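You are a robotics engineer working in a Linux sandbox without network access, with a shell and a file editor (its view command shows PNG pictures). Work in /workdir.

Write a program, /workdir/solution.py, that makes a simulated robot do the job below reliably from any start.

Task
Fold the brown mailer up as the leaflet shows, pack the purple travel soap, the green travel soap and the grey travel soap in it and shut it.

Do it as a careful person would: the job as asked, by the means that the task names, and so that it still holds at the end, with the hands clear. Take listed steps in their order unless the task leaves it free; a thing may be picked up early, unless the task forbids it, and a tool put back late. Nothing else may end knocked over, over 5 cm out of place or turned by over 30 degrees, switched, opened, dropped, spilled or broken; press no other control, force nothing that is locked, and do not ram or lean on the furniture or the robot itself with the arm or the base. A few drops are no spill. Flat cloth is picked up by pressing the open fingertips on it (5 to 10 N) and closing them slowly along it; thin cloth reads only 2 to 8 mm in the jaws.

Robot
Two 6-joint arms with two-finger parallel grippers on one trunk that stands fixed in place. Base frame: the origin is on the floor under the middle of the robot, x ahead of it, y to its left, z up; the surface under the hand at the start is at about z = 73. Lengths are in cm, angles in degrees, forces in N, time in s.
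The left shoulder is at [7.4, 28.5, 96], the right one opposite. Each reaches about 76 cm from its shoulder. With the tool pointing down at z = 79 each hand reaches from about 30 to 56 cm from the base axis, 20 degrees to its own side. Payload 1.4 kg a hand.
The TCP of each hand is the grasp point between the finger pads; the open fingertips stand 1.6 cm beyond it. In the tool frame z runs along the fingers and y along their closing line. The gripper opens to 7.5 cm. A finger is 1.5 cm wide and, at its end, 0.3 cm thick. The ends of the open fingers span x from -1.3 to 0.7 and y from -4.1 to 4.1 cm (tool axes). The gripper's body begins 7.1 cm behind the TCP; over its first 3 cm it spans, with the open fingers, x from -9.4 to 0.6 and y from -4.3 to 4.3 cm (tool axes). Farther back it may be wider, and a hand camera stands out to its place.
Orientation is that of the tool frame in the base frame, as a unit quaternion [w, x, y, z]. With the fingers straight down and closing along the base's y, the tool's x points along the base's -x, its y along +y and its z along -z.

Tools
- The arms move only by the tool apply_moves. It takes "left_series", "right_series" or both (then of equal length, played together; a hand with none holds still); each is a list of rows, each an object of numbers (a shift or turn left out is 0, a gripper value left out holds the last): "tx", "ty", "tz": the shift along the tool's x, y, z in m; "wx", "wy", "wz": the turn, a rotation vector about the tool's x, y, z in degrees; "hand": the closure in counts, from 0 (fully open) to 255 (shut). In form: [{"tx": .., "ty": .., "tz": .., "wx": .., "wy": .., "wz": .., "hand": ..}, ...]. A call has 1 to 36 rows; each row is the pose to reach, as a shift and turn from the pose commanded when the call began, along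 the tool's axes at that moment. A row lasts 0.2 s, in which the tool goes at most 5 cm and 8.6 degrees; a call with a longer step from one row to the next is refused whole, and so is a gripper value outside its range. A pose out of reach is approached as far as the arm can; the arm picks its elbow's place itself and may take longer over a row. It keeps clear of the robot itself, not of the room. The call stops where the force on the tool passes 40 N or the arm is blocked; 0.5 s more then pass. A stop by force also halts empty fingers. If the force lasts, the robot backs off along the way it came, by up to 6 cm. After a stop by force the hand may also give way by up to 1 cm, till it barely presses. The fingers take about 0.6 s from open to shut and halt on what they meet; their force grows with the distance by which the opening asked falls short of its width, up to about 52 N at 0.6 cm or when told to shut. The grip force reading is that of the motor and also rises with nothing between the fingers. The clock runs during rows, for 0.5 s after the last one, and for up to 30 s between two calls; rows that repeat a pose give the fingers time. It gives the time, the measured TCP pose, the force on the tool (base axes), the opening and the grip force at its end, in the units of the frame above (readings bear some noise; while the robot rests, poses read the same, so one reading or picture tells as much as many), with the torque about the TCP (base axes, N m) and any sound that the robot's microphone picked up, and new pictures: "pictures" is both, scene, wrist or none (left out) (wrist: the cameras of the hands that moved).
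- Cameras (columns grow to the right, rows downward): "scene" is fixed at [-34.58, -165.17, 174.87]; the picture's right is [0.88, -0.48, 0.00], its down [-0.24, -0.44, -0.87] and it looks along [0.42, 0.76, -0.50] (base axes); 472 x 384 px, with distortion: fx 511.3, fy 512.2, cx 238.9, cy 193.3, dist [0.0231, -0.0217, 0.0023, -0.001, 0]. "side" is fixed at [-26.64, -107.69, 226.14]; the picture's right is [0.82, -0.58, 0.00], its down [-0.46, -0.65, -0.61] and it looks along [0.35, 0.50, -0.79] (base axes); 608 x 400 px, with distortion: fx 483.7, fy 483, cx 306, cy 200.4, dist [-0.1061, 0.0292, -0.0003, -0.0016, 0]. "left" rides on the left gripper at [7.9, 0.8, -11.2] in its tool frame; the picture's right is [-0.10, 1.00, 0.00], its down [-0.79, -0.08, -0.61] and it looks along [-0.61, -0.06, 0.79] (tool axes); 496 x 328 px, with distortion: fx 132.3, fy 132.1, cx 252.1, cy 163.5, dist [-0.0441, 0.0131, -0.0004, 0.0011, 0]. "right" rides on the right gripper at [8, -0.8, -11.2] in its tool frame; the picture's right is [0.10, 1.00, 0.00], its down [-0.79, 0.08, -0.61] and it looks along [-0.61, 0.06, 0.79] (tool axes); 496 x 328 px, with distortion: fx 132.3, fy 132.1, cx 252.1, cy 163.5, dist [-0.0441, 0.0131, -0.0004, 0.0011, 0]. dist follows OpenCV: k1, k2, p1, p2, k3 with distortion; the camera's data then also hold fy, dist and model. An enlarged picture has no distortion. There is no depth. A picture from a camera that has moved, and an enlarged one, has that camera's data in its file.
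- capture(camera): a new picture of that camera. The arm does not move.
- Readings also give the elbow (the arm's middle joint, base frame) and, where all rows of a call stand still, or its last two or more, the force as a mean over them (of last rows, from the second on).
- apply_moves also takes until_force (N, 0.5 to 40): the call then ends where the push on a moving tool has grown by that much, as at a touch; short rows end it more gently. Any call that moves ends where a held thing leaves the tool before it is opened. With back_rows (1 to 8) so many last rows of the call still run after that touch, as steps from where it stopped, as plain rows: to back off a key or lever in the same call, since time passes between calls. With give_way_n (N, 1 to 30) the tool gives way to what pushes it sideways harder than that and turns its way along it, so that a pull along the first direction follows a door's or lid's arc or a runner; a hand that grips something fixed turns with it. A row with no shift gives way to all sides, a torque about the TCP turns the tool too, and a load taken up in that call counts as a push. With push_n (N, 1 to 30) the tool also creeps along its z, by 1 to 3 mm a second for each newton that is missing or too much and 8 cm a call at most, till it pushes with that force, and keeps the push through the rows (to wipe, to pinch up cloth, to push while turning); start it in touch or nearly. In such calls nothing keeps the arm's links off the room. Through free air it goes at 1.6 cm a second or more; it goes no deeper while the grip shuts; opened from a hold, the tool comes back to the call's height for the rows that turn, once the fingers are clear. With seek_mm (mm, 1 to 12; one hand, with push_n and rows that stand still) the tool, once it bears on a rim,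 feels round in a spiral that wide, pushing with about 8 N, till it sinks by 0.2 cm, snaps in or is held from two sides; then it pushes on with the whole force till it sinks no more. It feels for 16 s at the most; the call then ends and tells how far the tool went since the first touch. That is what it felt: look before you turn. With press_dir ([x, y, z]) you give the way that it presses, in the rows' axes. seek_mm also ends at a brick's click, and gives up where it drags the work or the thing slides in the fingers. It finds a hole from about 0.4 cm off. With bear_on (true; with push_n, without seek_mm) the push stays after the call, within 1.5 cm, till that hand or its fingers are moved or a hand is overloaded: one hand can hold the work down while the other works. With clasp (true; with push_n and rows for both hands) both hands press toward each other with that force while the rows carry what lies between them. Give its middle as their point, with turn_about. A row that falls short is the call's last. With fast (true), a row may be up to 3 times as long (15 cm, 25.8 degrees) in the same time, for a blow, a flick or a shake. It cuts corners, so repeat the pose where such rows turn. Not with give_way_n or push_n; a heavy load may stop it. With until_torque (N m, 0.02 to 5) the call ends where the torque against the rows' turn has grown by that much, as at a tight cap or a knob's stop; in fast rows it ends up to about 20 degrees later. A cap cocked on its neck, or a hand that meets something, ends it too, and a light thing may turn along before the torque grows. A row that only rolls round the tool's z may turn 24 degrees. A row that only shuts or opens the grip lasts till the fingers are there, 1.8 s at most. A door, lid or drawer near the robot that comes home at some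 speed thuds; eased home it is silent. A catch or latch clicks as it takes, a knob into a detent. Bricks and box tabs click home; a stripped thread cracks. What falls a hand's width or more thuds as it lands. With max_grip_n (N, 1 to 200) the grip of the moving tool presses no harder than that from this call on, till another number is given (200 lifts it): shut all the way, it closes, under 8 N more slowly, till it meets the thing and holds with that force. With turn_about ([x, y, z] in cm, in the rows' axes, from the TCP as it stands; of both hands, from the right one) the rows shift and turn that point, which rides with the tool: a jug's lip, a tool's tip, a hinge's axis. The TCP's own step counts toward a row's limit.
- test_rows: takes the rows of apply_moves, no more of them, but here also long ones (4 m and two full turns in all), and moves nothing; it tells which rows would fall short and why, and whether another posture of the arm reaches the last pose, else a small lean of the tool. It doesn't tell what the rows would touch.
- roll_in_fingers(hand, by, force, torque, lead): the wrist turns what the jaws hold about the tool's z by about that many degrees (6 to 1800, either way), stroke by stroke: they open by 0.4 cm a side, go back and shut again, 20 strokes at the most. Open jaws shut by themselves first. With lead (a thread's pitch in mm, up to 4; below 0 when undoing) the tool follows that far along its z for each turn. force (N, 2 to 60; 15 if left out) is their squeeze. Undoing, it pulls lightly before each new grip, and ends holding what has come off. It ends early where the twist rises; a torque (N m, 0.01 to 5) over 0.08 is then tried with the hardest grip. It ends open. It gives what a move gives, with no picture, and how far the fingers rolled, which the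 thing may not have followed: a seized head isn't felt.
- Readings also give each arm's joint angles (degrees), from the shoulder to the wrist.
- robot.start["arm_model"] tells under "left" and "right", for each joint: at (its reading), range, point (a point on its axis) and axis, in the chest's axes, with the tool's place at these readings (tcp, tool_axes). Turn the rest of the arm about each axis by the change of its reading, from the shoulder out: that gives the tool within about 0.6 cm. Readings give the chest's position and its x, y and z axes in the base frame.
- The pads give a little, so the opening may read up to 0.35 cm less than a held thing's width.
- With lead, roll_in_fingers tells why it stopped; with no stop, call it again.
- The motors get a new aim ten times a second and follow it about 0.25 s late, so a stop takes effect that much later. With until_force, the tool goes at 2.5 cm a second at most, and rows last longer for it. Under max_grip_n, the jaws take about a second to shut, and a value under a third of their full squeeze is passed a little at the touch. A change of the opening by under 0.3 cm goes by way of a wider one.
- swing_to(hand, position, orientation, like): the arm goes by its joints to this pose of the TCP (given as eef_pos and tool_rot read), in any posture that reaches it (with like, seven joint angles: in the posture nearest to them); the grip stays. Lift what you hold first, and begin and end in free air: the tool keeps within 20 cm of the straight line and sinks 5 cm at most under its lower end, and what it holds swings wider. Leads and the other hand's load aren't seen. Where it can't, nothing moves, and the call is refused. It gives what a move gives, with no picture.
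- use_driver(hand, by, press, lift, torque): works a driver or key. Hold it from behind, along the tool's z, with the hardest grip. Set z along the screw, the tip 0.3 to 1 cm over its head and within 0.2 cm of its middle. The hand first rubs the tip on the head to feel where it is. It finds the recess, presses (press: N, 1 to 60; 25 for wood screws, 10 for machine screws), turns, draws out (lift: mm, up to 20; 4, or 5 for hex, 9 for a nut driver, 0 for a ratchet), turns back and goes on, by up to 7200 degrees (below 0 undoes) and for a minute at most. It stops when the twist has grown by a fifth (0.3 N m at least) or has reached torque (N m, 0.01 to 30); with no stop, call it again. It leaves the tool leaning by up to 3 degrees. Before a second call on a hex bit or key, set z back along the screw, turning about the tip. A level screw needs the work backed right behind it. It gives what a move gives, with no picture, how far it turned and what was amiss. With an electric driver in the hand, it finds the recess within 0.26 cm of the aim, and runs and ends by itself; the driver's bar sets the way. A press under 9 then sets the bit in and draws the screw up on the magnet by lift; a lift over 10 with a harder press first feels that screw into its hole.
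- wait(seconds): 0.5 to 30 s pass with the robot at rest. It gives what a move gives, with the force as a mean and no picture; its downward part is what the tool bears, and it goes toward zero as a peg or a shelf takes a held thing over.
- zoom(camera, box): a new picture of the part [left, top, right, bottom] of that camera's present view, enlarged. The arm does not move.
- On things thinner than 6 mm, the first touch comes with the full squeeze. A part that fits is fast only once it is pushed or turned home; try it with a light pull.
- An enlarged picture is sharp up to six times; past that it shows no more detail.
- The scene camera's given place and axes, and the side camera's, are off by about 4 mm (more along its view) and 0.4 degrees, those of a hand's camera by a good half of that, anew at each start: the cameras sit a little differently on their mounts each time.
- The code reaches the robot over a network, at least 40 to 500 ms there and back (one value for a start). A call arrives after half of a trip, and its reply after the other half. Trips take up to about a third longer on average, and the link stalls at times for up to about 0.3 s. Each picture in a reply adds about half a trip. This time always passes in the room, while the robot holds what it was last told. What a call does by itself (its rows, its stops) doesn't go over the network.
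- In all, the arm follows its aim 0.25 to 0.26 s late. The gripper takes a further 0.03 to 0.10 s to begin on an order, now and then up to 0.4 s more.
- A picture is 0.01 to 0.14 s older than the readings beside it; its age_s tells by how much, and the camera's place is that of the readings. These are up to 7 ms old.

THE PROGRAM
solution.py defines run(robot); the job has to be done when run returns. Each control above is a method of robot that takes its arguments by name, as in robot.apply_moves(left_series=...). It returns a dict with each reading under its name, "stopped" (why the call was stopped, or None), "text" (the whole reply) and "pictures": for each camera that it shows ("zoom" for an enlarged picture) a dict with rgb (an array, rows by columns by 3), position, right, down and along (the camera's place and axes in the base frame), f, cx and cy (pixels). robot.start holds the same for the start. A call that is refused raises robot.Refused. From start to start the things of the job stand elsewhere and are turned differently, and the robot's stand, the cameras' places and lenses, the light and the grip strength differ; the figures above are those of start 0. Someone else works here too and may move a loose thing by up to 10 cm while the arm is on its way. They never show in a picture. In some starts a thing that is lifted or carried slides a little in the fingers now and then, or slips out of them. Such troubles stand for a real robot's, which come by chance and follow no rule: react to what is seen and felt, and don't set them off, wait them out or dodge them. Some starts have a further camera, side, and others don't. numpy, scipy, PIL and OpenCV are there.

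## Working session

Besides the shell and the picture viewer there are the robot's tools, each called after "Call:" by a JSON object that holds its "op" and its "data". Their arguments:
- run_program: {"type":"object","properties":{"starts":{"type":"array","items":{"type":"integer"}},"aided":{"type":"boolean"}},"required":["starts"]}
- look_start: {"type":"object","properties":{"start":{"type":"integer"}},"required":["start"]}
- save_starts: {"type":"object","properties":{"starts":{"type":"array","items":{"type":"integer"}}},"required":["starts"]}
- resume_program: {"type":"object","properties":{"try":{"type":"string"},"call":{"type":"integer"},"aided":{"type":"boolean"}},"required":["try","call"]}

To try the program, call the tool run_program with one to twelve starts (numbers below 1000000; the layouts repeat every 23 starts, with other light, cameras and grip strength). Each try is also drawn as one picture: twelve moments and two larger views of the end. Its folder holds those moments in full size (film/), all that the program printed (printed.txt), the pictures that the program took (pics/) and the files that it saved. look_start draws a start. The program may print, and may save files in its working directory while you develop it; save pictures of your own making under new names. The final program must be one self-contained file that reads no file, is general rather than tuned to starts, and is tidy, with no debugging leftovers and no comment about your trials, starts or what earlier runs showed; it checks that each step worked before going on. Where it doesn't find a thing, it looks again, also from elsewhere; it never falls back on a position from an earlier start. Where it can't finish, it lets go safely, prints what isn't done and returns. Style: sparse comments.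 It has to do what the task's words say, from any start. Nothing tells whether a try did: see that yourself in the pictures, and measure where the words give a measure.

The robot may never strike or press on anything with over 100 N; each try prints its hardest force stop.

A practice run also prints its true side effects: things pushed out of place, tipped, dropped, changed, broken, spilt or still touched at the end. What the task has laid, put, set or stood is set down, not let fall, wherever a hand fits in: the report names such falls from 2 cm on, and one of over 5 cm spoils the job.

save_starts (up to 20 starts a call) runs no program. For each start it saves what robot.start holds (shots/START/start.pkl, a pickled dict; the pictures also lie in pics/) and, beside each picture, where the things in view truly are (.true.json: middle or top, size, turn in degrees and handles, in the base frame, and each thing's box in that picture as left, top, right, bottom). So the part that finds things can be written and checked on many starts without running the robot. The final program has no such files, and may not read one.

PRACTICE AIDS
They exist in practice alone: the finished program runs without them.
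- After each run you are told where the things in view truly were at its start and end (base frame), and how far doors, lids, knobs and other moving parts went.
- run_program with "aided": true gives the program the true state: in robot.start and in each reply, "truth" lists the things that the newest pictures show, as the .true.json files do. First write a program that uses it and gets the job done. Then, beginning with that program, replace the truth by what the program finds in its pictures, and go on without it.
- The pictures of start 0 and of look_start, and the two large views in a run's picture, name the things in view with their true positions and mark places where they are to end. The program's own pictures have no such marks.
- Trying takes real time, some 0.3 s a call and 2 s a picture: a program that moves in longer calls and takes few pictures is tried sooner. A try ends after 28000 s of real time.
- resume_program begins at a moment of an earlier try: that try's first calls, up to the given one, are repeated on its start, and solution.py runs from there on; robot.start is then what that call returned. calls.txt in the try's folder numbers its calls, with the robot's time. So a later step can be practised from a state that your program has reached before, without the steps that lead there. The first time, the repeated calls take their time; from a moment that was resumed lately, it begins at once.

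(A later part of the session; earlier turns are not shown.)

```bash
cd /workdir && sed -n 620,1180p solution.py
```

```text
        ray = view.pose[:3, 3] - flat[seen]
        span = np.linalg.norm(ray, axis=1)
        weight = (ray[:, 2] / span) ** 2 * np.minimum(view.picture['f'] / span, 8) ** 2
        colours = view.colours_at(flat[seen])
        if 'green' in kinds and seen.any():
            light = np.full(len(flat), np.median(colours[2]))
            light[seen] = colours[2]
            light = np.clip(128 + 80 * light, 0, 255).astype(np.uint8).reshape(points.shape[:2])
            colours[2] -= np.clip((cv2.medianBlur(light, 41).ravel()[seen] - 128.0) / 80, -0.25, 0.25)
        total[:, seen] += weight * (2 * np.array([likeness(kind, colours) for kind in kinds]) - 1)
        weights[seen] += weight
    return (total / weights).reshape(-1, *points.shape[:2]).astype(np.float32)


def grid(low, high, z, cell=0.5):
    return np.mgrid[low[0]:high[0]:cell, low[1]:high[1]:cell, z:z + 0.5][..., 0].transpose(1, 2, 0)


def find_soap(views, kind, region, level=TABLE):
    """The pose of the soap's middle within the region, and how well it shows (up to 1)."""
    points = grid(region.min(0) - 7, region.max(0) + 7, level + 0.65 * SOAP[2])
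    middles = points[14:-14, 14:-14, :2]
    soap, table, card = from_above(views, points, [kind, 'table', 'card'])
    ground = np.minimum(np.maximum(table, card), -soap)
    patch = grid((-7, -7), (7.1, 7.1), 0)

    def scores(yaw):
        out = np.max(abs(patch @ rot(UP, yaw))[..., :2] - SOAP[:2] / 2, -1)
        body, ring = np.clip(0.5 - out / 0.6, 0, 1), np.clip(0.5 + out / 0.6, 0, 1) * np.clip((2 - out) / 0.5, 0, 1)
        a, b = (cv2.matchTemplate(image, (mask / mask.sum()).astype(np.float32), cv2.TM_CCORR)
                for image, mask in ((soap, body), (ground, ring)))
        return (a + b) / 2 - (abs(a - b) - 0.35).clip(0) / 2

    yaws = np.arange(0, 180, 7.5)
    score = np.array([scores(yaw) for yaw in yaws]) - ~inside(region, middles)
    best = np.unravel_index(score.argmax(), score.shape)
    weight = (score - score.max() + 0.06).clip(0) * (np.linalg.norm(middles - middles[best[1:]], axis=-1) < 2)
    middle = np.tensordot(weight.sum(0), middles) / weight.sum()
    yaw = np.angle(weight.sum((1, 2)) @ np.exp(2j * np.radians(yaws)), deg=True) / 2
    return pose([*middle, level + SOAP[2] / 2], rot(UP, yaw)), score.max()


def soap_outline(soap):
    return hull(apply(soap, np.array([[1, 1, 0], [1, -1, 0], [-1, 1, 0], [-1, -1, 0]]) * SOAP / 2))


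def chart_table(views, covered):
    """The table's outline, and those of the large things that stand on it."""
    points = grid((5, -90), (112, 90), TABLE, 1.0)
    bare = cv2.morphologyEx((from_above(views, points, ['table'])[0] > 0).astype(np.uint8), cv2.MORPH_OPEN, np.ones((3, 3)))
    taken = distance(covered, points) < 1.5
    _, labels, stats, _ = cv2.connectedComponentsWithStats(bare | taken)
    outline = hull(points[(labels == 1 + stats[1:, 4].argmax()) & (bare > 0)])
    rest = (inside(outline, points, -2) & (bare == 0) & ~taken).astype(np.uint8)
    rest = cv2.morphologyEx(rest, cv2.MORPH_OPEN, cv2.getStructuringElement(cv2.MORPH_ELLIPSE, (7, 7)))
    count, labels, stats, _ = cv2.connectedComponentsWithStats(rest)
    return outline, [hull(points[labels == i]) for i in range(1, count) if stats[i, 4] > 200]


TIP = np.array([0.15, 0.0, 1.5])
OPEN = 7.5
LID_SHAPES = (0, 55), (20, 60), (40, 60), (60, 60), (90, 90)
LOAD = np.array([[x, y, 1.2, 1.2] for x in (-4.6, 0, 2.6) for y in (-1.5, 1.5)])


class Trouble(Exception):
    pass


def other(side):
    return SIDES[side == 'left']


def tip_at(point, R, tip=TIP):
    return pose(np.asarray(point, float) - R @ tip, R)


class Rig:
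    """Moves the arms, in true coordinates, and looks."""

    def __init__(self, robot):
        self.robot = robot
        self.arms = {s: Arm(robot.start, s) for s in SIDES}
        self.sight = Sight(self.arms)
        self.command = {s: read_pose(robot.start, s) for s in SIDES}
        self.opening = {s: OPEN for s in SIDES}
        self.grip_limit = {s: 200 for s in SIDES}
        self.reply = robot.start
        self.lenses = {}
        self.lenses = {name: self.view(name, picture) for name, picture in robot.start['pictures'].items()}
        self.fixed = [name for name in self.lenses if name not in SIDES]
        self.table, self.stands, self.soaps = None, [], {}
        self.adrift, self.locked, self.clicks = set(), set(), 0
        self.carrying = self.gripped = None
        self.packed = []
        self.random = np.random.default_rng(0)

    def listen(self, reply):
        self.clicks += reply['text'].count('click')
        return reply

    def reading(self, side):
        return read_pose(self.reply, side)

    def width(self, side):
        return self.reply[side + '_gripper_width']

    def where(self, side):
        return self.sight.true(side, self.reading(side))

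    def spheres(self, side):
        return arm_spheres(self.arms[side], self.where(side), self.width(side))[0]

    def aim(self, side, T, force=None, tip=TIP, most=MOST_GIVE):
        T = self.sight.aim(side, T)
        return self.arms[side].within(T if force is None else self.arms[side].pressing(T, tip, force, most))

    def play(self, plans, again=1, **options):
        """plans: for each hand, rows of (command, opening). Tells whether all of them ran as asked.
        again: how often to go on, slowly, after a stop by force."""
        count = len(next(iter(plans.values())))
        for first in range(0, count, 36):
            series = {}
            for side, rows in plans.items():
                series[side + '_series'] = []
                for T, opening in rows[first:first + 36]:
                    D = inv(self.command[side]) @ T
                    values = np.r_[D[:3, 3] / 100, rotvec(D[:3, :3]), np.clip(255 * (1 - opening / OPEN), 0, 255)]
                    series[side + '_series'].append(dict(zip(('tx', 'ty', 'tz', 'wx', 'wy', 'wz', 'hand'), values.tolist())))
            try:
                self.reply = self.listen(self.robot.apply_moves(**series, **options))
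            except self.robot.Refused as refusal:
                raise Trouble(str(refusal))
            short = re.search(r'out of reach.*?row (\d+)', self.reply['text'])
            for side, rows in plans.items():
                self.command[side], self.opening[side] = rows[first:first + (int(short[1]) if short else 36)][-1]
            stopped = self.reply['stopped'] or ''
            rest = {s: plans.get(s, [(self.command[s], self.opening[s])] * count) for s in SIDES}
            if 'now the measured' in self.reply['text']:
                self.command = {side: self.reading(side) for side in SIDES}
            row, hit = re.search(r'row (\d+)', stopped), bool(re.search('force|blocked', stopped))
            if row and (again if hit else 'left the tool' in stopped and self.carrying is None):
                rest = {s: list(zip(*rows[first + int(row[1]) - 1:])) for s, rows in rest.items()}
                return self.together({s: r[0] for s, r in rest.items()}, {s: r[1] for s, r in rest.items()}, 1.0 if hit else 4.6,
                                     again=again - hit, **options)
            if stopped or short:
                self.adrift.update(SIDES)
                if hit:
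                    raise Trouble(stopped)
                return False
        return True

    def anchor(self, side):
        """In free air, after a call that ended early: makes sure of the pose that the robot holds as commanded."""
        T = self.reading(side)
        try:
            self.reply = self.robot.swing_to(hand=side, position=T[:3, 3].tolist(), orientation=list(self.reply[side + '_tool_rot']),
                                             like=list(self.reply[side + '_joint angles']))
        except self.robot.Refused:
            pass
        self.command[side] = T
        self.adrift.discard(side)

    def together(self, commands, openings={}, speed=1.5, **options):
        """Leads each hand through its commands, all in step; speed: cm in a row."""
        plans = {side: [(self.command[side], self.opening[side])] for side in commands}
        for i in range(len(next(iter(commands.values())))):
            gaps = [gap(plans[side][-1][0], commands[side][i]) for side in plans]
            count = 1 + int(max(max(far / speed, angle / min(8, 5 * speed)) for far, angle in gaps))
            for side, rows in plans.items():
                last, was = rows[-1]
                opening = openings[side][i] if side in openings else was
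                rows += [(blend(last, commands[side][i], s), was + s * (opening - was)) for s in np.arange(1, count + 1) / count]
        return self.play({side: rows[1:] for side, rows in plans.items()}, **options)

    def move(self, side, commands, opening=None, speed=1.5, grip=None, **options):
        if grip is not None and grip != self.grip_limit[side]:
            options['max_grip_n'] = self.grip_limit[side] = grip
        openings = {} if opening is None else {side: np.broadcast_to(opening, len(commands))}
        return self.together({side: commands}, openings, speed, **options)

    def jaws(self, side, opening, grip=200):
        return self.move(side, [self.command[side]], opening, grip=grip)

    def settle(self, side, T, within=0.12):
        """Goes straight to T and takes out what friction leaves."""
        goal = self.aim(side, T)
        self.move(side, [goal])
        for _ in range(3):
            miss = goal[:3, 3] - self.reading(side)[:3, 3]
            if np.linalg.norm(miss) < within or np.linalg.norm(miss) > 1.0:
                break
            self.move(side, [pose(miss) @ self.command[side]])

    def wait(self, seconds):
        self.reply = self.listen(self.robot.wait(seconds=seconds))

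    def elbow_room(self, side, T):
        """How far the command for this pose keeps from the joints' limits and from the robot's body; 4 is ample."""
        S, margin = arm_spheres(self.arms[side], self.sight.aim(side, T), OPEN)
        return min(margin / 3, block_distance(S[:-3], *SHELF).min() - 1.5, 4)

    def room_check(self, side, width):
        """A function that gives the clearances (cm) of this arm, at a pose, to everything known."""
        panels = [(F, p[3], apply(F, [*p[3].mean(0), 0])) for F, p in zip(self.sight.frames(), PANELS.values())
                  if apply(F, np.pad(p[3], ((0, 0), (0, 1))))[:, 2].max() > TABLE + 0.4]
        neighbour = self.spheres(other(side))
        prisms = [(outline, 32) for outline in self.stands] + [(soap_outline(F), SOAP[2]) for F in self.soaps.values()]

        def clearances(T):
            S, margin = arm_spheres(self.arms[side], T, width)
            if self.carrying is not None:
                S = np.vstack([np.column_stack([apply(T, LOAD[:, :3]), LOAD[:, 3]]), S])
            card = 9.0
            for F, outline, middle in panels:
                close = S[np.linalg.norm(S[:, :3] - middle, axis=1) - S[:, 3] < 14]
                card = min(card, panel_distance(close, F, outline).min(initial=9))
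            things = [prism_distance(S, *prism) for prism in prisms]
            return np.array([margin / 2, np.min(S[:, 2] - S[:, 3]) - TABLE - CARD, block_distance(S[:-3], *SHELF).min(),
                             mutual_distance(S, neighbour), card, min(things, default=9)])
        return clearances

    def route(self, side, goal, width):
        """A clear way by the joints from where the hand is to the goal, as poses."""
        arm, start = self.arms[side], self.where(side)
        clearances = self.room_check(side, width)
        ends = [(T, clearances(T)) for T in (start, goal)]
        q0, q1 = arm.solve(start)[0], arm.solve(goal)[0]
        if ends[1][1][0] < 0:
            raise Trouble('the %s hand cannot reach its place' % side)

        def at(q):
            return arm.bent(start, q - q0)

        def free(T):
            need = np.min([c - 0.25 + 0.2 * max(0, np.dot(gap(T, E), [1, 0.2]) - 1) for E, c in ends] + [[1.8, 1.8, 3, 3, 1.8, 1.8]], 0)
            return np.all(clearances(T) > need)

        def steps(a, b):
            count = 1 + int(np.max(abs(b - a) * [1.0, 0.9, 0.7, 0.45, 0.35, 0.25]) / 1.6)
            return [a + s * (b - a) for s in np.arange(1, count + 1) / count]

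        def joined(a, b):
            qs = steps(a, b)
            return all(free(at(q)) for q in qs[2::4] + qs[0::4] + qs[1::2])

        def exits(T, q):
            found, home = [q], unit((arm.base - T[:3, 3]) * [1, 1, 0])
            for shift in (6 * UP, -6 * T[:3, 2], 12 * UP, 10 * UP - 6 * T[:3, 2], 20 * UP, 4 * UP + 6 * home, 10 * UP + 12 * home):
                r, margin, _ = arm.solve(pose(shift) @ T)
                if margin > 2 and joined(q, r):
                    found.append(r)
            return found

        def ways():
            yield [q0, q1]
            outs, ins = exits(start, q0), exits(goal, q1)
            for a, b in sorted(((a, b) for a in outs for b in ins), key=lambda p: np.abs(np.r_[p[0] - q0, p[1] - q1]).sum()):
                yield [q0, a, b, q1]
            for i in range(150):
                a, b = outs[self.random.integers(len(outs))], ins[self.random.integers(len(ins))]
                via = np.clip((a + b) / 2 + self.random.normal(0, 10 + i / 5, 6), arm.range[:, 0] + 5, arm.range[:, 1] - 5)
                if np.allclose(arm.solve(at(via))[0], via, atol=0.5) and free(at(via)):
                    yield [q0, a, via, b, q1]

        for way in ways():
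            legs = list(zip(way, way[1:]))
            if all(joined(a, b) for a, b in (legs[1:-1] or legs)):
                return [at(q) for a, b in legs if np.any(a != b) for q in steps(a, b)[::-2][::-1]] or [goal]
        raise Trouble('no clear way for the %s hand' % side)

    def travel(self, side, goal, opening=None):
        opening = self.opening[side] if opening is None else opening
        if side in self.adrift:
            self.anchor(side)
        if opening < self.opening[side]:
            self.jaws(side, opening)
            if self.width(side) > opening + 0.12 and self.reply[side + '_grip_force'] > 20:
                raise Trouble('the %s hand has caught something' % side)
        way = self.route(side, goal, self.width(side))
        if not self.move(side, [self.aim(side, T) for T in way], speed=4.5, again=0):
            raise Trouble('the %s arm was stopped on its way' % side)
        if opening > self.opening[side]:
            self.jaws(side, opening)

    def view(self, name, picture):
        view = View(name, picture, self.reading(name) if name in SIDES else None, np.vstack([self.spheres(s) for s in SIDES]),
                    self.lenses[name].tint if self.lenses else None)
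        view.jitter = self.sight.local.get(name, view.jitter)
        self.sight.place(view)
        return view

    def capture(self, name):
        return self.view(name, self.robot.capture(camera=name)['pictures'][name])

    def picture(self, name, points):
        """An enlarged picture of the part of that camera's view that holds the points."""
        lens = copy(self.lenses[name])
        low, high = np.zeros(2), lens.size
        if name in SIDES:
            lens.pose = self.where(name) @ inv(lens.reading) @ lens.given
            low, high = np.array([70, 0]), np.array([lens.size[0] - 70, 0.68 * lens.size[1]])
        uv = lens.project(points[lens.shows(points)])
        if len(uv) < 3:
            return None
        a, b = np.clip(uv.min(0) - 8, low, high), np.clip(uv.max(0) + 8, low, high)
        half = np.max(np.maximum((b - a) / lens.size, 1 / 6)) * lens.size / 2
        middle = np.clip((a + b) / 2, half, lens.size - half)
        reply = self.listen(self.robot.zoom(camera=name, box=np.r_[middle - half, middle + half].round().astype(int).tolist()))
        return self.view(name, reply['pictures']['zoom'])

    def pictures(self, names, points):
        return [v for v in (self.picture(n, points) for n in names) if v]

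    def size_up(self, slide, doubts, names=('left', 'right', 'scene')):
        """New pictures, and the fit to them. Folds in much doubt are tried at all their angles."""
        folded, shapes = [hinge for hinge, doubt in doubts.items() if doubt >= 10], [self.sight.angles]
        if 'lid' in folded:
            folded, shapes = [], [{**shapes[0], 'back': 89, 'lid': lid, 'tuck': tuck} for lid, tuck in LID_SHAPES]
        views = self.pictures(names, np.vstack([spread(self.sight.frames(angles=a), EDGE_POINTS, EDGE_OWNER) for a in shapes]))
        fit = max((self.sight.fit(views, slide, doubts, angles=a) for a in shapes), key=lambda f: f.good)
        if folded:
            for hinge in folded:
                self.sight.angles[hinge] = fit.angles[hinge] = self.sight.scan(views, fit, hinge)
            fit = self.sight.fit(views, slide, {**doubts, **dict.fromkeys(folded, 2)})
        return views, fit

    def look(self, slide=1.0, doubts={}, names=('left', 'right', 'scene')):
        """Measures the mailer anew. Where it isn't as expected, it is looked for all over the table."""
        views, fit = self.size_up(slide, doubts, names)
        if fit.share < 0.55:
            views += [self.capture(name) for name in self.lenses]
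            fit = max((self.sight.fit(views, 2.0, doubts, box) for box in (None, self.sight.search(views))), key=lambda f: f.good)
            if max(doubts.values(), default=0) >= 10:
                self.sight.box = fit.box
                fit = self.size_up(1.5, doubts, names)[1]
            if fit.share < 0.4:
                raise Trouble('the mailer does not look as it should')
        self.sight.accept(fit)
        return fit


OUTWARD = {'left': 1, 'right': -1}
SURVEY = [([38, 33, 100], [0.4, 0, -1], [-1, 0, 0]), ([42, 18, 101], [0.25, -0.25, -1], [-0.2, 1, 0]),
          ([36, 38, 98], [0, 0.05, -1], [-1, -0.5, 0]), ([33, 48, 101], [0.25, 0.2, -1], [-1, -0.4, 0])]
SURE = 0.42


def heading(T):
    return np.degrees(np.arctan2(T[1, 0], T[0, 0]))


def wrap(degrees):
    return (degrees + 180) % 360 - 180


def on_table(x, y, yaw):
    return pose([x, y, TABLE], rot(UP, yaw))


def slant(azimuth, dip):
    a, d = np.radians([azimuth, dip])
    return np.array([np.cos(a) * np.cos(d), np.sin(a) * np.cos(d), -np.sin(d)])


def facing(k, azimuth, dip, roll):
    """A hand's axes: it points along the slant, and its camera is rolled away from below. k = -1 mirrors it."""
    R = axes(slant(azimuth, dip), slant(azimuth, dip + 90)) @ rot(UP, roll)
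    return axes(R[:, 2] * [k, 1, 1], R[:, 0] * [k, 1, 1])


class Mover(Rig):
    """Finds the things, and slides them about on the table."""
    lag = 7.0

    def raise_hand(self, side, point, z, x):
        m = np.array([1, OUTWARD[side], 1])
        self.travel(side, pose(m * point, axes(m * z, m * x)))

    def park(self, side):
        self.raise_hand(side, [33, 31, 93], [0.35, -0.35, -1], [-1, 0.5, 0])

    def park_both(self):
        try:
            self.park('left')
        except Trouble:
            self.park('right')
            self.park('left')
        else:
            self.park('right')

    def withdraw(self, side):
        """Lets go of what the hand holds or presses, and draws it back."""
        if self.reading(side)[2, 3] > TABLE + 26:
            return
        self.move(side, [self.reading(side)], speed=2.5)
        if self.reply[side + '_grip_force'] > 3 and self.width(side) > 0.08:
            self.jaws(side, min(OPEN, self.width(side) + 2))
        T = self.reading(side)
        self.move(side, [self.arms[side].within(pose(up * UP - back * T[:3, 2]) @ T) for up, back in ((0.7, 3), (4, 5))])

    def look_over_table(self, station):
        for side in sorted(SIDES, key=lambda s: -OUTWARD[s] * self.where(s)[1, 3]):
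            self.raise_hand(side, *station)
        return [self.capture(side) for side in SIDES]

    def survey(self):
        views = list(self.lenses.values())
        for count, station in enumerate(SURVEY):
            views += self.look_over_table(station)
            if count == 0:
                views += [self.capture(name) for name in self.fixed]
                continue
            fit = self.sight.fit(views, 2.0, {}, self.sight.search(views))
            if fit.share < 0.55:
                continue
            self.sight.accept(fit)
            self.table, self.stands = chart_table([v for v in views if v.name in SIDES], footprints(self.sight.frames()))
            found = {kind: find_soap(views, kind, self.table) for kind in SOAPS}
            self.soaps = {kind: soap for kind, (soap, score) in found.items() if score > SURE}
            if len(self.soaps) == len(SOAPS):
                return
        raise Trouble('the mailer or one of the soaps was not found')

    def look_at_soap(self, side, kind):
        """Measures a soap anew, from nearby if it is still there. Tells how far off it was."""
        was = self.soaps[kind][:3, 3]
        corners = np.pad(disc(was, 9), ((0, 0), (0, 1)), constant_values=was[2])
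        soap, score = find_soap(self.pictures([side], corners), kind, disc(was, 4))
        if score < SURE:
            soap = self.seek_soap(side, kind)
        self.soaps[kind] = soap
        return np.linalg.norm(soap[:3, 3] - was)

    def check_soaps(self):
        views = self.look_over_table(SURVEY[0])
        for kind, was in self.soaps.items():
            soap, score = find_soap(views, kind, disc(was[:3, 3], 13))
            if score > SURE and gap(soap, was)[0] > 2:
                self.soaps[kind] = soap

    def seek_soap(self, side, kind):
        views = []
        for station in [None] + SURVEY:
            if station:
                self.raise_hand(side, *station)
            views += [self.capture(name) for name in ([side] if station else self.lenses)]
            soap, score = find_soap(views, kind, self.table)
            if score > SURE + 0.1:
                break
        if score < SURE:
            raise Trouble('the %s soap is nowhere to be seen' % kind)
        return soap

    def easiest(self, side, points):
        """The axes in which this hand best brings its fingertips to all of these points, and the room that it has then."""
        clearances = self.room_check(side, 0)
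        k, out = OUTWARD[side], np.mean(points, 0) - self.arms[side].base
        azimuth = np.degrees(np.arctan2(out[1], out[0]))
        tilts = (65, 0), (55, 0), (47, 0), (78, 0), (78, 60), (78, -60), (88, 85), (88, -85)
        options = [facing(1, azimuth, dip, k * roll) for dip, roll in tilts]

        def room(R):
            c = np.array([clearances(tip_at(p + h * UP, R)) for p in points for h in (0, 3)])
            return min(c[:, [0, 2]].min(), c[1::2, 4:].min() + 2, 4)
        return max(((R, room(R)) for R in options), key=lambda option: option[1])

    def stroke(self, thing, goal, fingers, force=6.0):
        """Presses fingertips on a thing and draws it along the table. fingers: each hand's spot on the thing, and its axes."""
        spots, level = {s: spot for s, (spot, _) in fingers.items()}, {s: apply(thing, spot)[2] for s, (spot, _) in fingers.items()}

        def play(stages, speed=1.2):
            aims = {s: [self.aim(s, tip_at(p, R), -f * force * UP) for p, f in stages(s)] for s, (_, R) in fingers.items()}
            return self.together(aims, speed=speed)

        def tips():
            return {s: np.r_[apply(self.where(s), TIP)[:2], level[s]] for s in fingers}

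        play(lambda s: [(apply(thing, spots[s]), f) for f in (0, 1)], 0.4)
        spots = {s: apply(inv(thing), p) for s, p in tips().items()}
        count = 2 + int(max(np.multiply(gap(thing, goal), [1, 0.2])))
        ran = play(lambda s: [(apply(blend(thing, goal, u), spots[s]), 1) for u in np.linspace(0, 1, count)])
        aims = {s: apply(goal, spots[s]) for s in fingers}
        for _ in range(4):
            miss = {s: apply(goal, spots[s]) - p for s, p in tips().items()}
            if not ran or max(map(np.linalg.norm, miss.values())) < 0.6:
                break
            ran = play(lambda s: [(aims[s] + u * miss[s], 1) for u in (0.33, 0.67, 1)])
            aims = {s: aims[s] + miss[s] for s in fingers}
        now = tips()
        aims = aims if ran else now
        play(lambda s: [(aims[s] + u * (now[s] - aims[s]), 1) for u in (0.3, 0.6, 1)]
             + [(now[s] + h * UP, f) for h, f in ((0, 0.5), (0, 0), (1.5, 0), (4, 0))])

    def soap_side(self, kind):
        return SIDES[int(self.soaps[kind][1, 3] < 0)]

    def soap_places(self, kind, keep_off, farthest, room=8.0):
        """Free places for a soap within that reach of its arm, the best first."""
        soap, base = self.soaps[kind], self.arms[self.soap_side(kind)].base
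        others = [soap_outline(F) for name, F in self.soaps.items() if name != kind]
        fixed = footprints(self.sight.frames()) + self.stands
        xy = grid((26, -70), (68, 70), soap[2, 3], 1.5).reshape(-1, 3)
        reach = np.linalg.norm((xy - base)[:, :2], axis=1)
        free = np.min([-beyond(self.table, xy) - 7.5, distance(others, xy) - room - 1.5, distance(fixed, xy) - room,
                       distance(keep_off, xy) - 6.5, reach - 24, farthest - reach], 0) > 0
        order = np.argsort(np.linalg.norm(xy - soap[:3, 3], axis=1) + 0.8 * (reach - 43).clip(0))
        return xy[order[free[order]]]

    def slides(self, kind, start, places, clear):
        """To which of these places a soap can slide in a straight line, keeping that clear of other things."""
        around = [soap_outline(F) for name, F in self.soaps.items() if name != kind] + footprints(self.sight.frames()) + self.stands
        rim = np.array([[x, y, 0] for x in (-1, -0.3, 0.3, 1) for y in (-1, 0, 1)]) * SOAP / 2
        steps = np.linspace(0, 1, 12)[:, None] * (places - start)[:, None]
        along = distance(around, steps[:, :, None] + apply(pose(start, self.soaps[kind][:3, :3]), rim)).min(2)
        return np.all(along > np.minimum(along[:, :1] - 0.3 + 0.1 * np.linalg.norm(steps, axis=2), clear), 1)

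    def slide_soap(self, kind, place):
        side, soap, top = self.soap_side(kind), self.soaps[kind], (SOAP[2] / 2 - 0.05) * UP
        R, _ = self.easiest(side, [soap[:3, 3] + top, place + top])
        self.travel(side, tip_at(soap[:3, 3] + top + 3.5 * UP, R), 0)
        if self.look_at_soap(side, kind) < 2:
            goal = pose(place, self.soaps[kind][:3, :3])
            self.stroke(self.soaps[kind], goal, {side: (top, R)}, 5)
            self.soaps[kind] = goal
            self.look_at_soap(side, kind)

    def flat_room(self, box):
        """How far the flat blank, at this pose, is from the leaflet and from the robot's column."""
        return distance(self.stands + [disc(np.zeros(2), 7.5)], apply(box, EDGE_POINTS)).min()

    def work_place(self):
        """Where the blank lies while its front and back walls are raised."""
        def cost(box):
            rim = apply(box, [[x, y, 0] for x in (-10.5, 10.5) for y in (-5.4, 5.4)])
            return (abs(box[0, 3] - 43) + 2 * abs(box[1, 3] - np.interp(box[0, 3], [37, 43], [2, 6]))
                    + 5 * max(0, 3 - self.flat_room(box)) + 4 * max(0, 1 + beyond(self.table, rim).max()))
        return min((on_table(x, y, -168) for x in range(34, 49) for y in range(0, 11, 2)), key=cost)

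    def next_stroke(self, box, goal):
        angle = np.clip(wrap(heading(goal) - heading(box)), -58, 58)

        def cost(end):
            room = min(self.flat_room(blend(box, end, u)) for u in np.linspace(0.15, 1, 7))
            return (abs(wrap(heading(goal) - heading(end))) / 4 + 0.7 * gap(end, goal)[0]
                    + 20 * max(0, min(2.5, self.flat_room(box)) - room)
                    + 20 * max(0, 11 + beyond(self.table, end[:3, 3])) + 2 * max(0, gap(box, end)[0] - 20))
        middles = [goal[:2, 3] + [dx, dy] for dx in (0, -2, -4, -7, -10, 3) for dy in (0, (box - goal)[1, 3] / 2)]
        return min((on_table(*m, heading(box) + share * angle) for m in middles for share in (1, 0.6, 0.3, 0)), key=cost)

    def sweep(self, goal):
        """What the blank will pass over on its way to the goal."""
        box, covered = self.sight.box, []
        for _ in range(5):
            end = self.next_stroke(box, goal)
            for u in np.linspace(0, 1, 2 + int(max(np.divide(gap(box, end), [4, 9])))):
                covered += footprints(self.sight.frames(blend(box, end, u)))
            box = end
            if max(gap(box, goal)) < 0.1:
                break
        return covered
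```

```bash
cd /workdir && sed -n 1180,1600p solution.py
```

```text
        return covered

    def drag_blank(self, end):
        """One stroke with a fingertip of each hand. The blank lags in the turn, so the hands go that much farther."""
        box = self.sight.box
        angle = wrap(heading(end) - heading(box))
        fingers, starts = {}, {}
        for side in SIDES:
            spots = [box[:3, :3].T @ rot(UP, OUTWARD[side] * bearing - angle / 2) @ [11, 0, 0.25] for bearing in (90, 70, 50)]
            spot, R, _ = max(((spot, *self.easiest(side, [apply(blend(box, end, u), spot) for u in (0, 0.5, 1.15)])) for spot in spots),
                             key=lambda option: min(option[2], 3.3))
            fingers[side], starts[side] = (spot, R), tip_at(apply(box, spot) + 3 * UP, R)
        room = {s: mutual_distance(arm_spheres(self.arms[s], starts[s], 0)[0], self.spheres(other(s))) for s in SIDES}
        first = max(SIDES, key=room.get)
        if room[first] < 4:
            self.park(other(first))
        for side in (first, other(first)):
            self.travel(side, starts[side], 0)
        self.look()
        if max(np.divide(gap(box, self.sight.box), [1.3, 8])) > 1:
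            return
        beyond_end = np.clip(1.2 * angle, -self.lag, self.lag)
        end = end @ turn([0, 0, 0], UP, beyond_end)
        for share in (1, 0.8, 0.6, 0.4, 0.2):
            stop = blend(box, end, share)
            if mutual_distance(*(arm_spheres(self.arms[s], tip_at(apply(stop, spot), R), 0)[0] for s, (spot, R) in fingers.items())) > 3:
                break
        self.stroke(box, stop, fingers)
        self.sight.box = stop @ turn([0, 0, 0], UP, -beyond_end)
        self.look(2.5)
        self.lag = np.clip(0.85 * abs(wrap(heading(stop) - heading(self.sight.box))), 5, 14)


SIDE_OF = {1: 'right', -1: 'left'}
LETTER = {1: 'R', -1: 'L'}
PALM = np.array([0.6, 0, -7.1])


def on_wall(k, angle, x, r, off):
    """A point of the front (k = -1) or back wall: r from its crease, off outside its middle plane."""
    c, s = np.cos(np.radians(angle)), np.sin(np.radians(angle))
    return np.array([x, k * (5.4 + r * c + off * s), CARD / 2 + r * s - off * c])


class Folder(Mover):
    """The single folds. Poses are written for the box's right side; k = -1 mirrors them."""

    def tool(self, k, point, z, x, tip=TIP):
        m = np.array([k, 1, 1])
        return self.sight.box @ tip_at(m * point, axes(m * z, m * x), tip)

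    def push(self, k, force):
        return self.sight.box[:3, :3] @ (np.array([k, 1, 1]) * force)

    def pry_pose(self, x, lean, height):
        R = rot([1, 0, 0], 2.2)
        return self.tool(1, [x, -5.55, height], R @ [-lean, 0, -1], R @ [1, 0, 0], [0.55, -3.85, 1.5])

    def pry(self, x, lean, rise):
        """One fingertip pins the front crease; the other grips the wall's edge and lifts it a little, by friction."""
        arm, axis, out = self.arms['right'], -self.sight.box[:3, 0], -self.sight.box[:3, 1]

        def tip(which=1.0):
            return np.array([0.55, -which * (self.width('right') / 2 + 0.1), 1.5])

        def bear(T, which, force=20):
            return arm.within(arm.pressing(T, tip(which), -force * UP))

        self.travel('right', self.pry_pose(x, lean, 2.5 + self.sight.angles['front'] / 9), OPEN)
        box = self.sight.box
        self.look(0.7, {'front': 3}, SIDES)
        if gap(box, self.sight.box)[0] > 2.5:
            raise Trouble('the blank has been moved')
        self.settle('right', self.pry_pose(x, lean, 1.3))
        low = bear(self.sight.aim('right', self.pry_pose(x, lean, 0.1)), 0.3)
        self.move('right', [pose(-UP) @ self.command['right'], low], speed=0.7)
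        for left in (2, 1, 0):
            for _ in range(2):
                self.move('right', [bear(self.reading('right'), 0.3)])
            self.jaws('right', 5.0, grip=11)
            short = OPEN - self.width('right')
            if not (left and 0.5 < short < 1.8):
                break
            T = self.reading('right')
            raised, step = turn(apply(T, tip(-1)), axis, -4) @ T, pose(-out * short / 2)
            self.move('right', [bear(raised, -1, 14), bear(step @ raised, -1, 14)], [5.0, OPEN], speed=0.8)
            self.move('right', [bear(step @ T, 0.3)], speed=0.8)
        T, width = self.reading('right'), self.width('right')
        self.move('right', [bear(turn(apply(T, tip()), axis, a) @ T, 1) for a in np.linspace(0, rise, 7)])
        self.brace = 'right', self.where('right'), -20 * UP, tip()
        return width - 0.5 < self.width('right') > 5.5

    def lift_front(self, rise):
        """The left hand slides a finger under the pried edge and bends the wall half up."""
        attitude, opening = (92, 22, 90), 5.0
        tip = TIP - [0, np.sign(facing(-1, *attitude)[2, 1]) * (opening / 2 + 0.15), 0]
        x, lean = max(((x, lean) for lean in (0.6, 0.45, 0.3, 0.17) for x in (5, 2.7)),
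                      key=lambda option: self.elbow_room('right', self.pry_pose(*option, 2.5)))
        self.travel('left', self.spot(-1, [8.5, -16.5, 1.5], attitude, tip), opening)
        if self.pry(x, lean, rise):
            self.lead(-1, [[8.5, y, z] for y, z in ((-15.5, 0.3), (-14.5, 0.15), (-10.6, 0.15))], attitude,
                      [0 * UP, -2 * UP, [0, 1, -1.5]], 0.8, tip)
            self.jaws('right', OPEN)
            self.bend('left', self.wall_stage(-1, -1, 8.5, {0: attitude}, 5.7, tip), np.linspace(14, 68, 5), 3, tip)
            self.lead(-1, [[8.5, -16, 3]], attitude, tip=tip)
            self.sight.angles['front'] = 35
        self.move('right', [self.aim('right', self.pry_pose(x, lean, 0.3))], OPEN, 2.5)
        self.move('right', [self.aim('right', self.pry_pose(x, lean, height)) for height in (3, 7)], speed=2.5)

    def spot(self, k, point, attitude, tip=TIP):
        return self.sight.box @ tip_at(np.array([k, 1, 1]) * point, facing(k, *attitude), tip)

    def lead(self, k, path, attitude, force=(0, 0, 0), speed=1.2, tip=TIP):
        """Leads the fingertips through points of the box's frame."""
        side = SIDE_OF[k]
        attitude, force = np.broadcast_to(attitude, (len(path), 3)), np.broadcast_to(force, (len(path), 3))
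        return self.move(side, [self.aim(side, self.spot(k, p, a, tip), self.push(k, f), tip) for p, a, f in zip(path, attitude, force)],
                         speed=speed)

    def hold(self, k, spot, attitude, force, height=1.0):
        point = np.array([*spot, CARD])
        back = -slant(*attitude[:2])
        self.travel(SIDE_OF[k], self.spot(k, point + height * UP + 3 * back, attitude), 0)
        self.lead(k, [point + height * UP], attitude)
        self.lead(k, [point - 0.2 * UP, point], attitude, [0 * UP, -force * UP], 0.5)
        self.held = k, point, attitude
        self.brace = SIDE_OF[k], self.spot(k, point, attitude), -force * UP, TIP

    def unhold(self):
        k, point, attitude = self.held
        self.lead(k, [point, point + UP - 5 * slant(*attitude[:2])], attitude)

    def press(self, side, stages, speed=1.2, openings=None, tip=TIP):
        """Leads one hand through poses at which it exerts forces, while the holding hand bears against them."""
        holder, T, force, point = self.brace
        return self.together({side: [self.aim(side, P, f, tip) for P, f in stages],
                              holder: [self.aim(holder, T, force - f * [1, 1, 0], point) for _, f in stages]},
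                             {} if openings is None else {side: openings}, speed)

    def lag_behind(self, side, T, tip, normal):
        """How far the fingertip has fallen short of T along the normal, and the force that makes up for most of that."""
        lag = (apply(T, tip) - apply(self.where(side), tip)) @ normal
        return lag, 0.7 * lag / (normal @ np.linalg.solve(self.arms[side].stiffness(T, tip), normal))

    def bend(self, side, stage, angles, dwell, tip=TIP, limit=16):
        """Folds a panel against a load that is learnt on the way. stage(angle) gives pose, normal and expected load."""
        extra = 0.0
        for angle in np.r_[angles, [angles[-1]] * 4]:
            T, normal, load = stage(angle)
            self.press(side, [(T, normal * (load + extra))], tip=tip)
            lag, more = self.lag_behind(side, T, tip, normal)
            if angle == angles[-1] and lag < 0.2:
                break
            extra = np.clip(extra + np.clip(more, -2, 2), -load, limit - load)
        self.wait(dwell)
        back = [stage(a) for a in np.linspace(angle, 0.6 * angle - 15, 9)]
        self.press(side, [(T, n * (load + extra) * max(0, 1 - i / 6)) for i, (T, n, _) in enumerate(back)], tip=tip)

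    def wall_stage(self, k, wall, x, attitudes, r=6.1, tip=TIP):
        def stage(angle):
            attitude = [np.interp(angle, list(attitudes), v) for v in zip(*attitudes.values())]
            normal = self.push(k, on_wall(wall, angle, 0, 0, 0) - on_wall(wall, angle, 0, 0, 1))
            return self.spot(k, on_wall(wall, angle, x, r, 0.35), attitude, tip), normal, 2 + angle / 25
        return stage

    def under_lid(self):
        rest, presser, rod = self.sight.angles['front'], (85, 66, 0), (75 - heading(self.sight.box), 18, 90)
        arc = [on_wall(-1, a, 0, 5.3, -0.25) for a in np.linspace(rest + 8, 0, 7)]
        self.travel('right', self.spot(1, [4, 32, 3], rod), 0)
        self.travel('left', self.spot(-1, arc[0] + 4 * UP, presser), 0)
        self.lead(-1, arc[:1], presser)
        self.lead(-1, arc, presser, np.outer(np.linspace(0, 4, 7), -UP), 0.3)
        self.lead(1, [[1.5, 15.5, 2.2]], rod)
        self.lead(-1, arc[::-1] + [arc[0] + 3 * UP], presser, speed=0.8)
        self.hold(-1, (-1, -1.5), (90, 52, 90), 17, 3)

    def draw_blank(self, place):
        """With its walls half up, one fingertip on the floor draws the blank along."""
        spot, box = np.array([0, 2, CARD]), self.sight.box
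        self.park_both()
        side, R, _ = max(((s, *self.easiest(s, [apply(box, spot)])) for s in SIDES), key=lambda option: option[2])
        self.travel(side, tip_at(apply(box, spot) + 3 * UP, R), 0)
        self.stroke(box, pose(place, box[:3, :3]), {side: (spot, R)}, 8)
        self.sight.box = pose(place, box[:3, :3])
        self.park(side)

    def bend_front(self, y, attitude, peak, dwell):
        x = max((2.5, 0, -2.5), key=lambda x: self.elbow_room('right', self.spot(1, [x, y, CARD], attitude)))
        self.hold(1, (x, y), attitude, 15)
        stage = self.wall_stage(-1, -1, 5 - x, {30: (95, 19, 90), 95: (97, 21, 90), 148: (105, 30, 90)})
        start = self.sight.angles['front'] - 6
        self.travel('left', pose(-3 * self.sight.box[:3, 1]) @ stage(start)[0], 0)
        self.bend('left', stage, np.linspace(start, peak, 2 + int((peak - start) / 14)), dwell)
        self.sight.angles['front'] = max(start, 0.62 * (peak - 14))
        self.lead(-1, [[5 - x, -13, 5]], (95, 22, 90))
        self.lead(1, [[x, y, CARD], [x, 0.8 * y, 4], [x + 0.5, 0.3 * y, 11]], attitude, speed=2)

    def grip_front(self, k, dip=65, x=4.5, z=4.5):
        side, attitude = SIDE_OF[k], (180, dip, 0)
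        x = max((x, 2.5, -2.5), key=lambda x: min(2.5, self.elbow_room(side, self.spot(k, [x, -5.4, z], attitude))))
        grasp = self.spot(k, [x, -5.4, z], attitude)
        self.travel(side, self.spot(k, [x, -6, 9], attitude), 4.5)
        self.lead(k, [[x, -5.8, z]], attitude)
        self.move(side, [self.aim(side, grasp)], 0, grip=200)
        self.wait(1)
        self.gripped = side, inv(self.sight.box) @ grasp

    def shift_box(self, goal, press=1.5, lean=0):
        side, grasp = self.gripped
        box, grasp = self.sight.box, turn([0, -5.4, 0], [1, 0, 0], lean) @ grasp
        self.move(side, [self.aim(side, blend(box, goal, u) @ grasp, -press * UP) for u in np.linspace(0, 1, 7)[1:]])
        self.sight.box = goal
        self.brace = side, goal @ grasp, -press * UP, TIP

    def let_go(self):
        (side, grasp), self.gripped = self.gripped, None
        self.jaws(side, 3.5)
        self.move(side, [self.aim(side, pose(5 * UP) @ self.sight.box @ grasp)])

    def fold_ear(self, k, wall, peak=150):
        name = ('ear_b' if wall > 0 else 'ear_f') + LETTER[k]
        angle, start = self.sight.angles['back' if wall > 0 else 'front'], min(self.sight.angles[name], 20)

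        def attitude(a):
            return np.interp(a, [30, 110], [165, 148]) if wall > 0 else 172, 27, 90

        def point(a, r=3.7, off=0.6):
            c, s = np.cos(np.radians(a)), np.sin(np.radians(a))
            return on_wall(wall, angle, 10 + r * c + off * s, 1.3, off * c - r * s)

        def stage(a, load):
            return self.spot(k, point(a), attitude(a)), self.push(k, unit(point(a, off=0) - point(a))) * load

        self.travel(SIDE_OF[k], self.spot(k, point(start, 7, 3), attitude(0)), 0)
        self.lead(k, [point(start, 3.7, 2.5), point(start)], attitude(0))
        self.press(SIDE_OF[k], [stage(a, np.clip(a / 20, 0, 2.5)) for a in np.linspace(start, peak, 12)])
        self.wait(3)
        self.press(SIDE_OF[k], [stage(a, 0) for a in (110, 90, 70)])
        self.lead(k, [point(40, 5.5), point(30, 8)], attitude(0), speed=2)
        self.sight.angles[name] = 83

    def jaw_pose(self, k, point, dip, opening=0, lean=27):
        """The hand points in at the side wall, jaws above each other, with the lower fingertip at the point."""
        z = slant(180, dip) + [0, np.tan(np.radians(lean)), 0]
        return self.tool(k, point, z, np.array([0, -1.0, 0]), TIP - [0, k * (opening / 2 + 0.15), 0])

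    def under_side(self, k):
        side, flat = SIDE_OF[k], self.sight.box
        self.travel(side, self.jaw_pose(k, [29, -3.5, 1.5], 24), 0)
        self.shift_box(flat @ turn([-k * 10.33, 0, 0], [0, -k, 0], 16), 0)
        tilted, self.sight.box = self.sight.box, flat
        self.move(side, [self.aim(side, self.jaw_pose(k, [21, -2, 1.3], 23))])
        self.sight.box = tilted
        self.shift_box(flat, 9, 8)

    def side_sweep(self, k, stages, y=-0.5, lean=27):
        """stages: the outer wall's angle, the lower fingertip's height on it, the hand's dip, its push and its opening."""
        poses = []
        for angle, r, dip, load, opening in stages:
            c, s = np.cos(np.radians(angle)), np.sin(np.radians(angle))
            poses.append((self.jaw_pose(k, [10.33 + r * c + 0.3 * s, y, 0.15 + r * s - 0.3 * c], dip, opening, lean),
                          self.push(k, [-s * load, 0, c * load])))
        self.press(SIDE_OF[k], poses, openings=[s[-1] for s in stages])

    def raise_side(self, k):
        self.side_sweep(k, [(12, 8, 23, 1, 0), (20, 6.2, 23, 1, 0), (40, 6, 23, 2, 0), (60, 6, 24, 2, 0), (75, 6, 25, 2.5, 0),
                            (90, 6, 27, 3, 0)])

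    def leave_side(self, k):
        self.side_sweep(k, [(70, 6, 25, 1.5, 0), (50, 6, 23, 0.5, 0), (35, 7, 23, 0, 0)])
        self.move(SIDE_OF[k], [self.aim(SIDE_OF[k], self.jaw_pose(k, [23, -1, 4], 24))], speed=3)
        self.sight.angles['outer' + LETTER[k]] = 38

    def roll_side(self, k):
        """Rolls the inner wall over between the open jaws."""
        side, self.clicks = SIDE_OF[k], 0
        self.travel(side, self.jaw_pose(k, [23, -1, 2], 24), 0)
        self.side_sweep(k, [(15, 8.5, 24, 0, 0), (25, 6.5, 24, 0, 2), (45, 5.5, 24, 0.5, 6), (60, 5.5, 24, 1, 6), (75, 5.5, 26, 1.5, 6),
                            (90, 5.5, 30, 2, 6), (90, 5.5, 45, 2, 6), (90, 5.5, 65, 2, 6)])
        self.side_sweep(k, [(90, 5.5, 78, 2, 6.6), (90, 4.3, 90, 1, 6.2), (90, 3, 90, 0, 5.2), (90, 2, 90, 0, 3.9)], 1.0, 32)
        self.side_sweep(k, [(90, 1.5, 90, 0, 2.4), (90, 1.3, 90, 0, 1.6)], 1.5, 36)
        self.sight.angles.update({'outer' + LETTER[k]: 90, 'top' + LETTER[k]: 80, 'inner' + LETTER[k]: 100,
                                  'ear_f' + LETTER[k]: 90, 'ear_b' + LETTER[k]: 90})

    def bear_on_side(self, k, force, opening, grip=None):
        side, seat = SIDE_OF[k], self.jaw_pose(k, [10.33, 1.5, 1.3], 90, 0.4, 36)
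        self.move(side, [self.aim(side, seat, -force * UP, PALM, (13, 22))], opening, 0.8, grip)
        self.brace = side, seat, -force * UP, TIP

    def clamp_side(self, k):
        self.bear_on_side(k, 0, 0, 200)
        self.bear_on_side(k, 0, 1.4)
        self.bear_on_side(k, 8, 1.4)
        self.bear_on_side(k, 8, 0, 20)

    def seat_side(self, k):
        """The palm presses the top down while the jaws work the inner wall to and fro, till the tabs have found
        their slots, have clicked and are well home. Tells whether they clicked."""
        home = 0
        for stroke in range(12):
            self.bear_on_side(k, 28, 0, 200 if stroke else None)
            self.bear_on_side(k, 28, 1.4)
            home += self.clicks >= 2
            if home == 4 or (stroke > 7 and not home):
                break
        self.bear_on_side(k, 8, 1.4)
        self.bear_on_side(k, 8, 0, 30)
        if self.clicks >= 2 and not home:
            return self.seat_side(k)
        if home:
            self.locked.add(k)
            self.sight.angles.update({'top' + LETTER[k]: 90, 'inner' + LETTER[k]: 90})
        return k in self.locked

    def free_side(self, k):
        side = SIDE_OF[k]
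        self.bear_on_side(k, 0, 2.4 if k in self.locked else 4.5)
        T = self.where(side)
        self.move(side, [self.aim(side, pose(d * UP - d * T[:3, 2] / 2) @ T) for d in (2, 7)], speed=2)
        if k not in self.locked:
            self.sight.angles.update({'outer' + LETTER[k]: 51, 'top' + LETTER[k]: 42, 'inner' + LETTER[k]: 66})

    def pinch_back_ear(self, k):
        side, angle = SIDE_OF[k], self.sight.angles['back']

        def pinch(x, r=2.5):
            return self.jaw_pose(k, on_wall(1, angle, x + 0.15, r, -3.0), 90, 0, 12)

        self.travel(side, pinch(11, 9), 4.5)
        self.move(side, [self.aim(side, T) for T in (pinch(11), pinch(10))], [4.5, 2])
        self.jaws(side, 0)
        self.brace = side, pinch(10), 0 * UP, TIP

    def right_back_wall(self):
        """Draws the back wall upright by the ear that is pinched."""
        side, T, *rest = self.brace
        box = self.sight.box
        T = box @ turn([0, 5.4, 0], [1, 0, 0], 89 - self.sight.angles['back']) @ inv(box) @ T
        self.move(side, [self.aim(side, T)])
        self.brace, self.sight.angles['back'] = (side, T, *rest), 88


class Closer(Folder):
    """Packs the mailer and shuts it."""

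    def soap_grasp(self, side, soap, least=1.2):
        """The upright grasp on a soap at that pose that leaves the arm most room, or None."""
        clearances = self.room_check(side, OPEN)
        grasps = [soap @ tip_at([0, 0, -0.25], axes([-0.17 * flip, 0, -1], [flip, 0, 0]), np.array([-1, 0, 1.5])) for flip in (1, -1)]
        rooms = [min(clearances(pose(h * UP) @ T)[[0, 2]].min() for h in (0, 8)) for T in grasps]
        return grasps[np.argmax(rooms)] if max(rooms) > least else None

    def holds_soap(self, side):
        return abs(self.width(side) - SOAP[1] + 0.15) < 0.5

    def pick(self, kind):
        """Tells whether the soap is now in the hand."""
        side = self.soap_side(kind)
        self.travel(side, pose(7 * UP) @ self.soap_grasp(side, self.soaps[kind]), OPEN)
        if self.look_at_soap(side, kind) > 2:
            return False
        grasp = self.soap_grasp(side, self.soaps[kind])
        if grasp is None or gap(grasp, self.where(side))[1] > 25:
            return False
        self.move(side, [self.aim(side, pose(h * UP) @ grasp) for h in (3.5, 0)])
        self.jaws(side, 0, grip=20)
        if not self.holds_soap(side):
            self.jaws(side, OPEN)
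            self.move(side, [self.aim(side, pose(7 * UP) @ grasp)])
            return False
        self.carrying = self.soaps.pop(kind)
        return True

    def set_down(self, side, goal):
        if not (self.holds_soap(side) and self.move(side, [self.aim(side, pose(-0.2 * UP) @ goal)]) and self.holds_soap(side)):
            raise Trouble('a soap slipped')
        self.carrying = None
        self.jaws(side, 5.8)

    def pack(self, kind):
        """Carries a soap low over the table, lifts it over the side wall and sets it on the others."""
        side = self.soap_side(kind)
        if not self.pick(kind):
            return
        grasp, under = self.where(side), [F[2, 3] + SOAP[2] for F in self.packed if abs(F[0, 3]) < 7]
        place = pose([0, 0.3, max(under, default=CARD + SOAP[2] / 2)])
        try:
            goal = self.soap_grasp(side, self.sight.box @ place)
            if goal is None:
                raise Trouble('the mailer is out of reach')
            above = pose((10.7 - place[2, 3]) * UP) @ goal
            self.move(side, [self.aim(side, pose(3 * UP) @ grasp)], speed=2)
            beside = pose([0, 20 * OUTWARD[side], -6.8]) @ above
            if self.holds_soap(side) and self.room_check(side, SOAP[1])(beside).min() > 0.8:
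                self.travel(side, beside)
            if self.holds_soap(side):
                self.travel(side, above)
                self.settle(side, above, 0.25)
            self.set_down(side, goal)
        except Trouble:
            self.soaps[kind] = self.carrying
            if self.holds_soap(side):
                self.put_back(side, kind, grasp)
                raise
            self.find_fallen(side, kind)
            return
        self.packed.append(place)
        self.move(side, [self.aim(side, above)], speed=2.5)

    def put_back(self, side, kind, grasp):
        soap = self.soaps.pop(kind)
        try:
            self.travel(side, pose(3 * UP) @ grasp)
            self.set_down(side, grasp)
        finally:
            self.soaps[kind], self.carrying = soap, None

    def find_fallen(self, side, kind):
        """After a slip: the soap lies in the mailer or somewhere on the table."""
        self.carrying, T = None, self.where(side)
        self.move(side, [self.aim(side, pose(max(1, TABLE + 14 - T[2, 3]) * UP) @ T)], speed=2.5)
```

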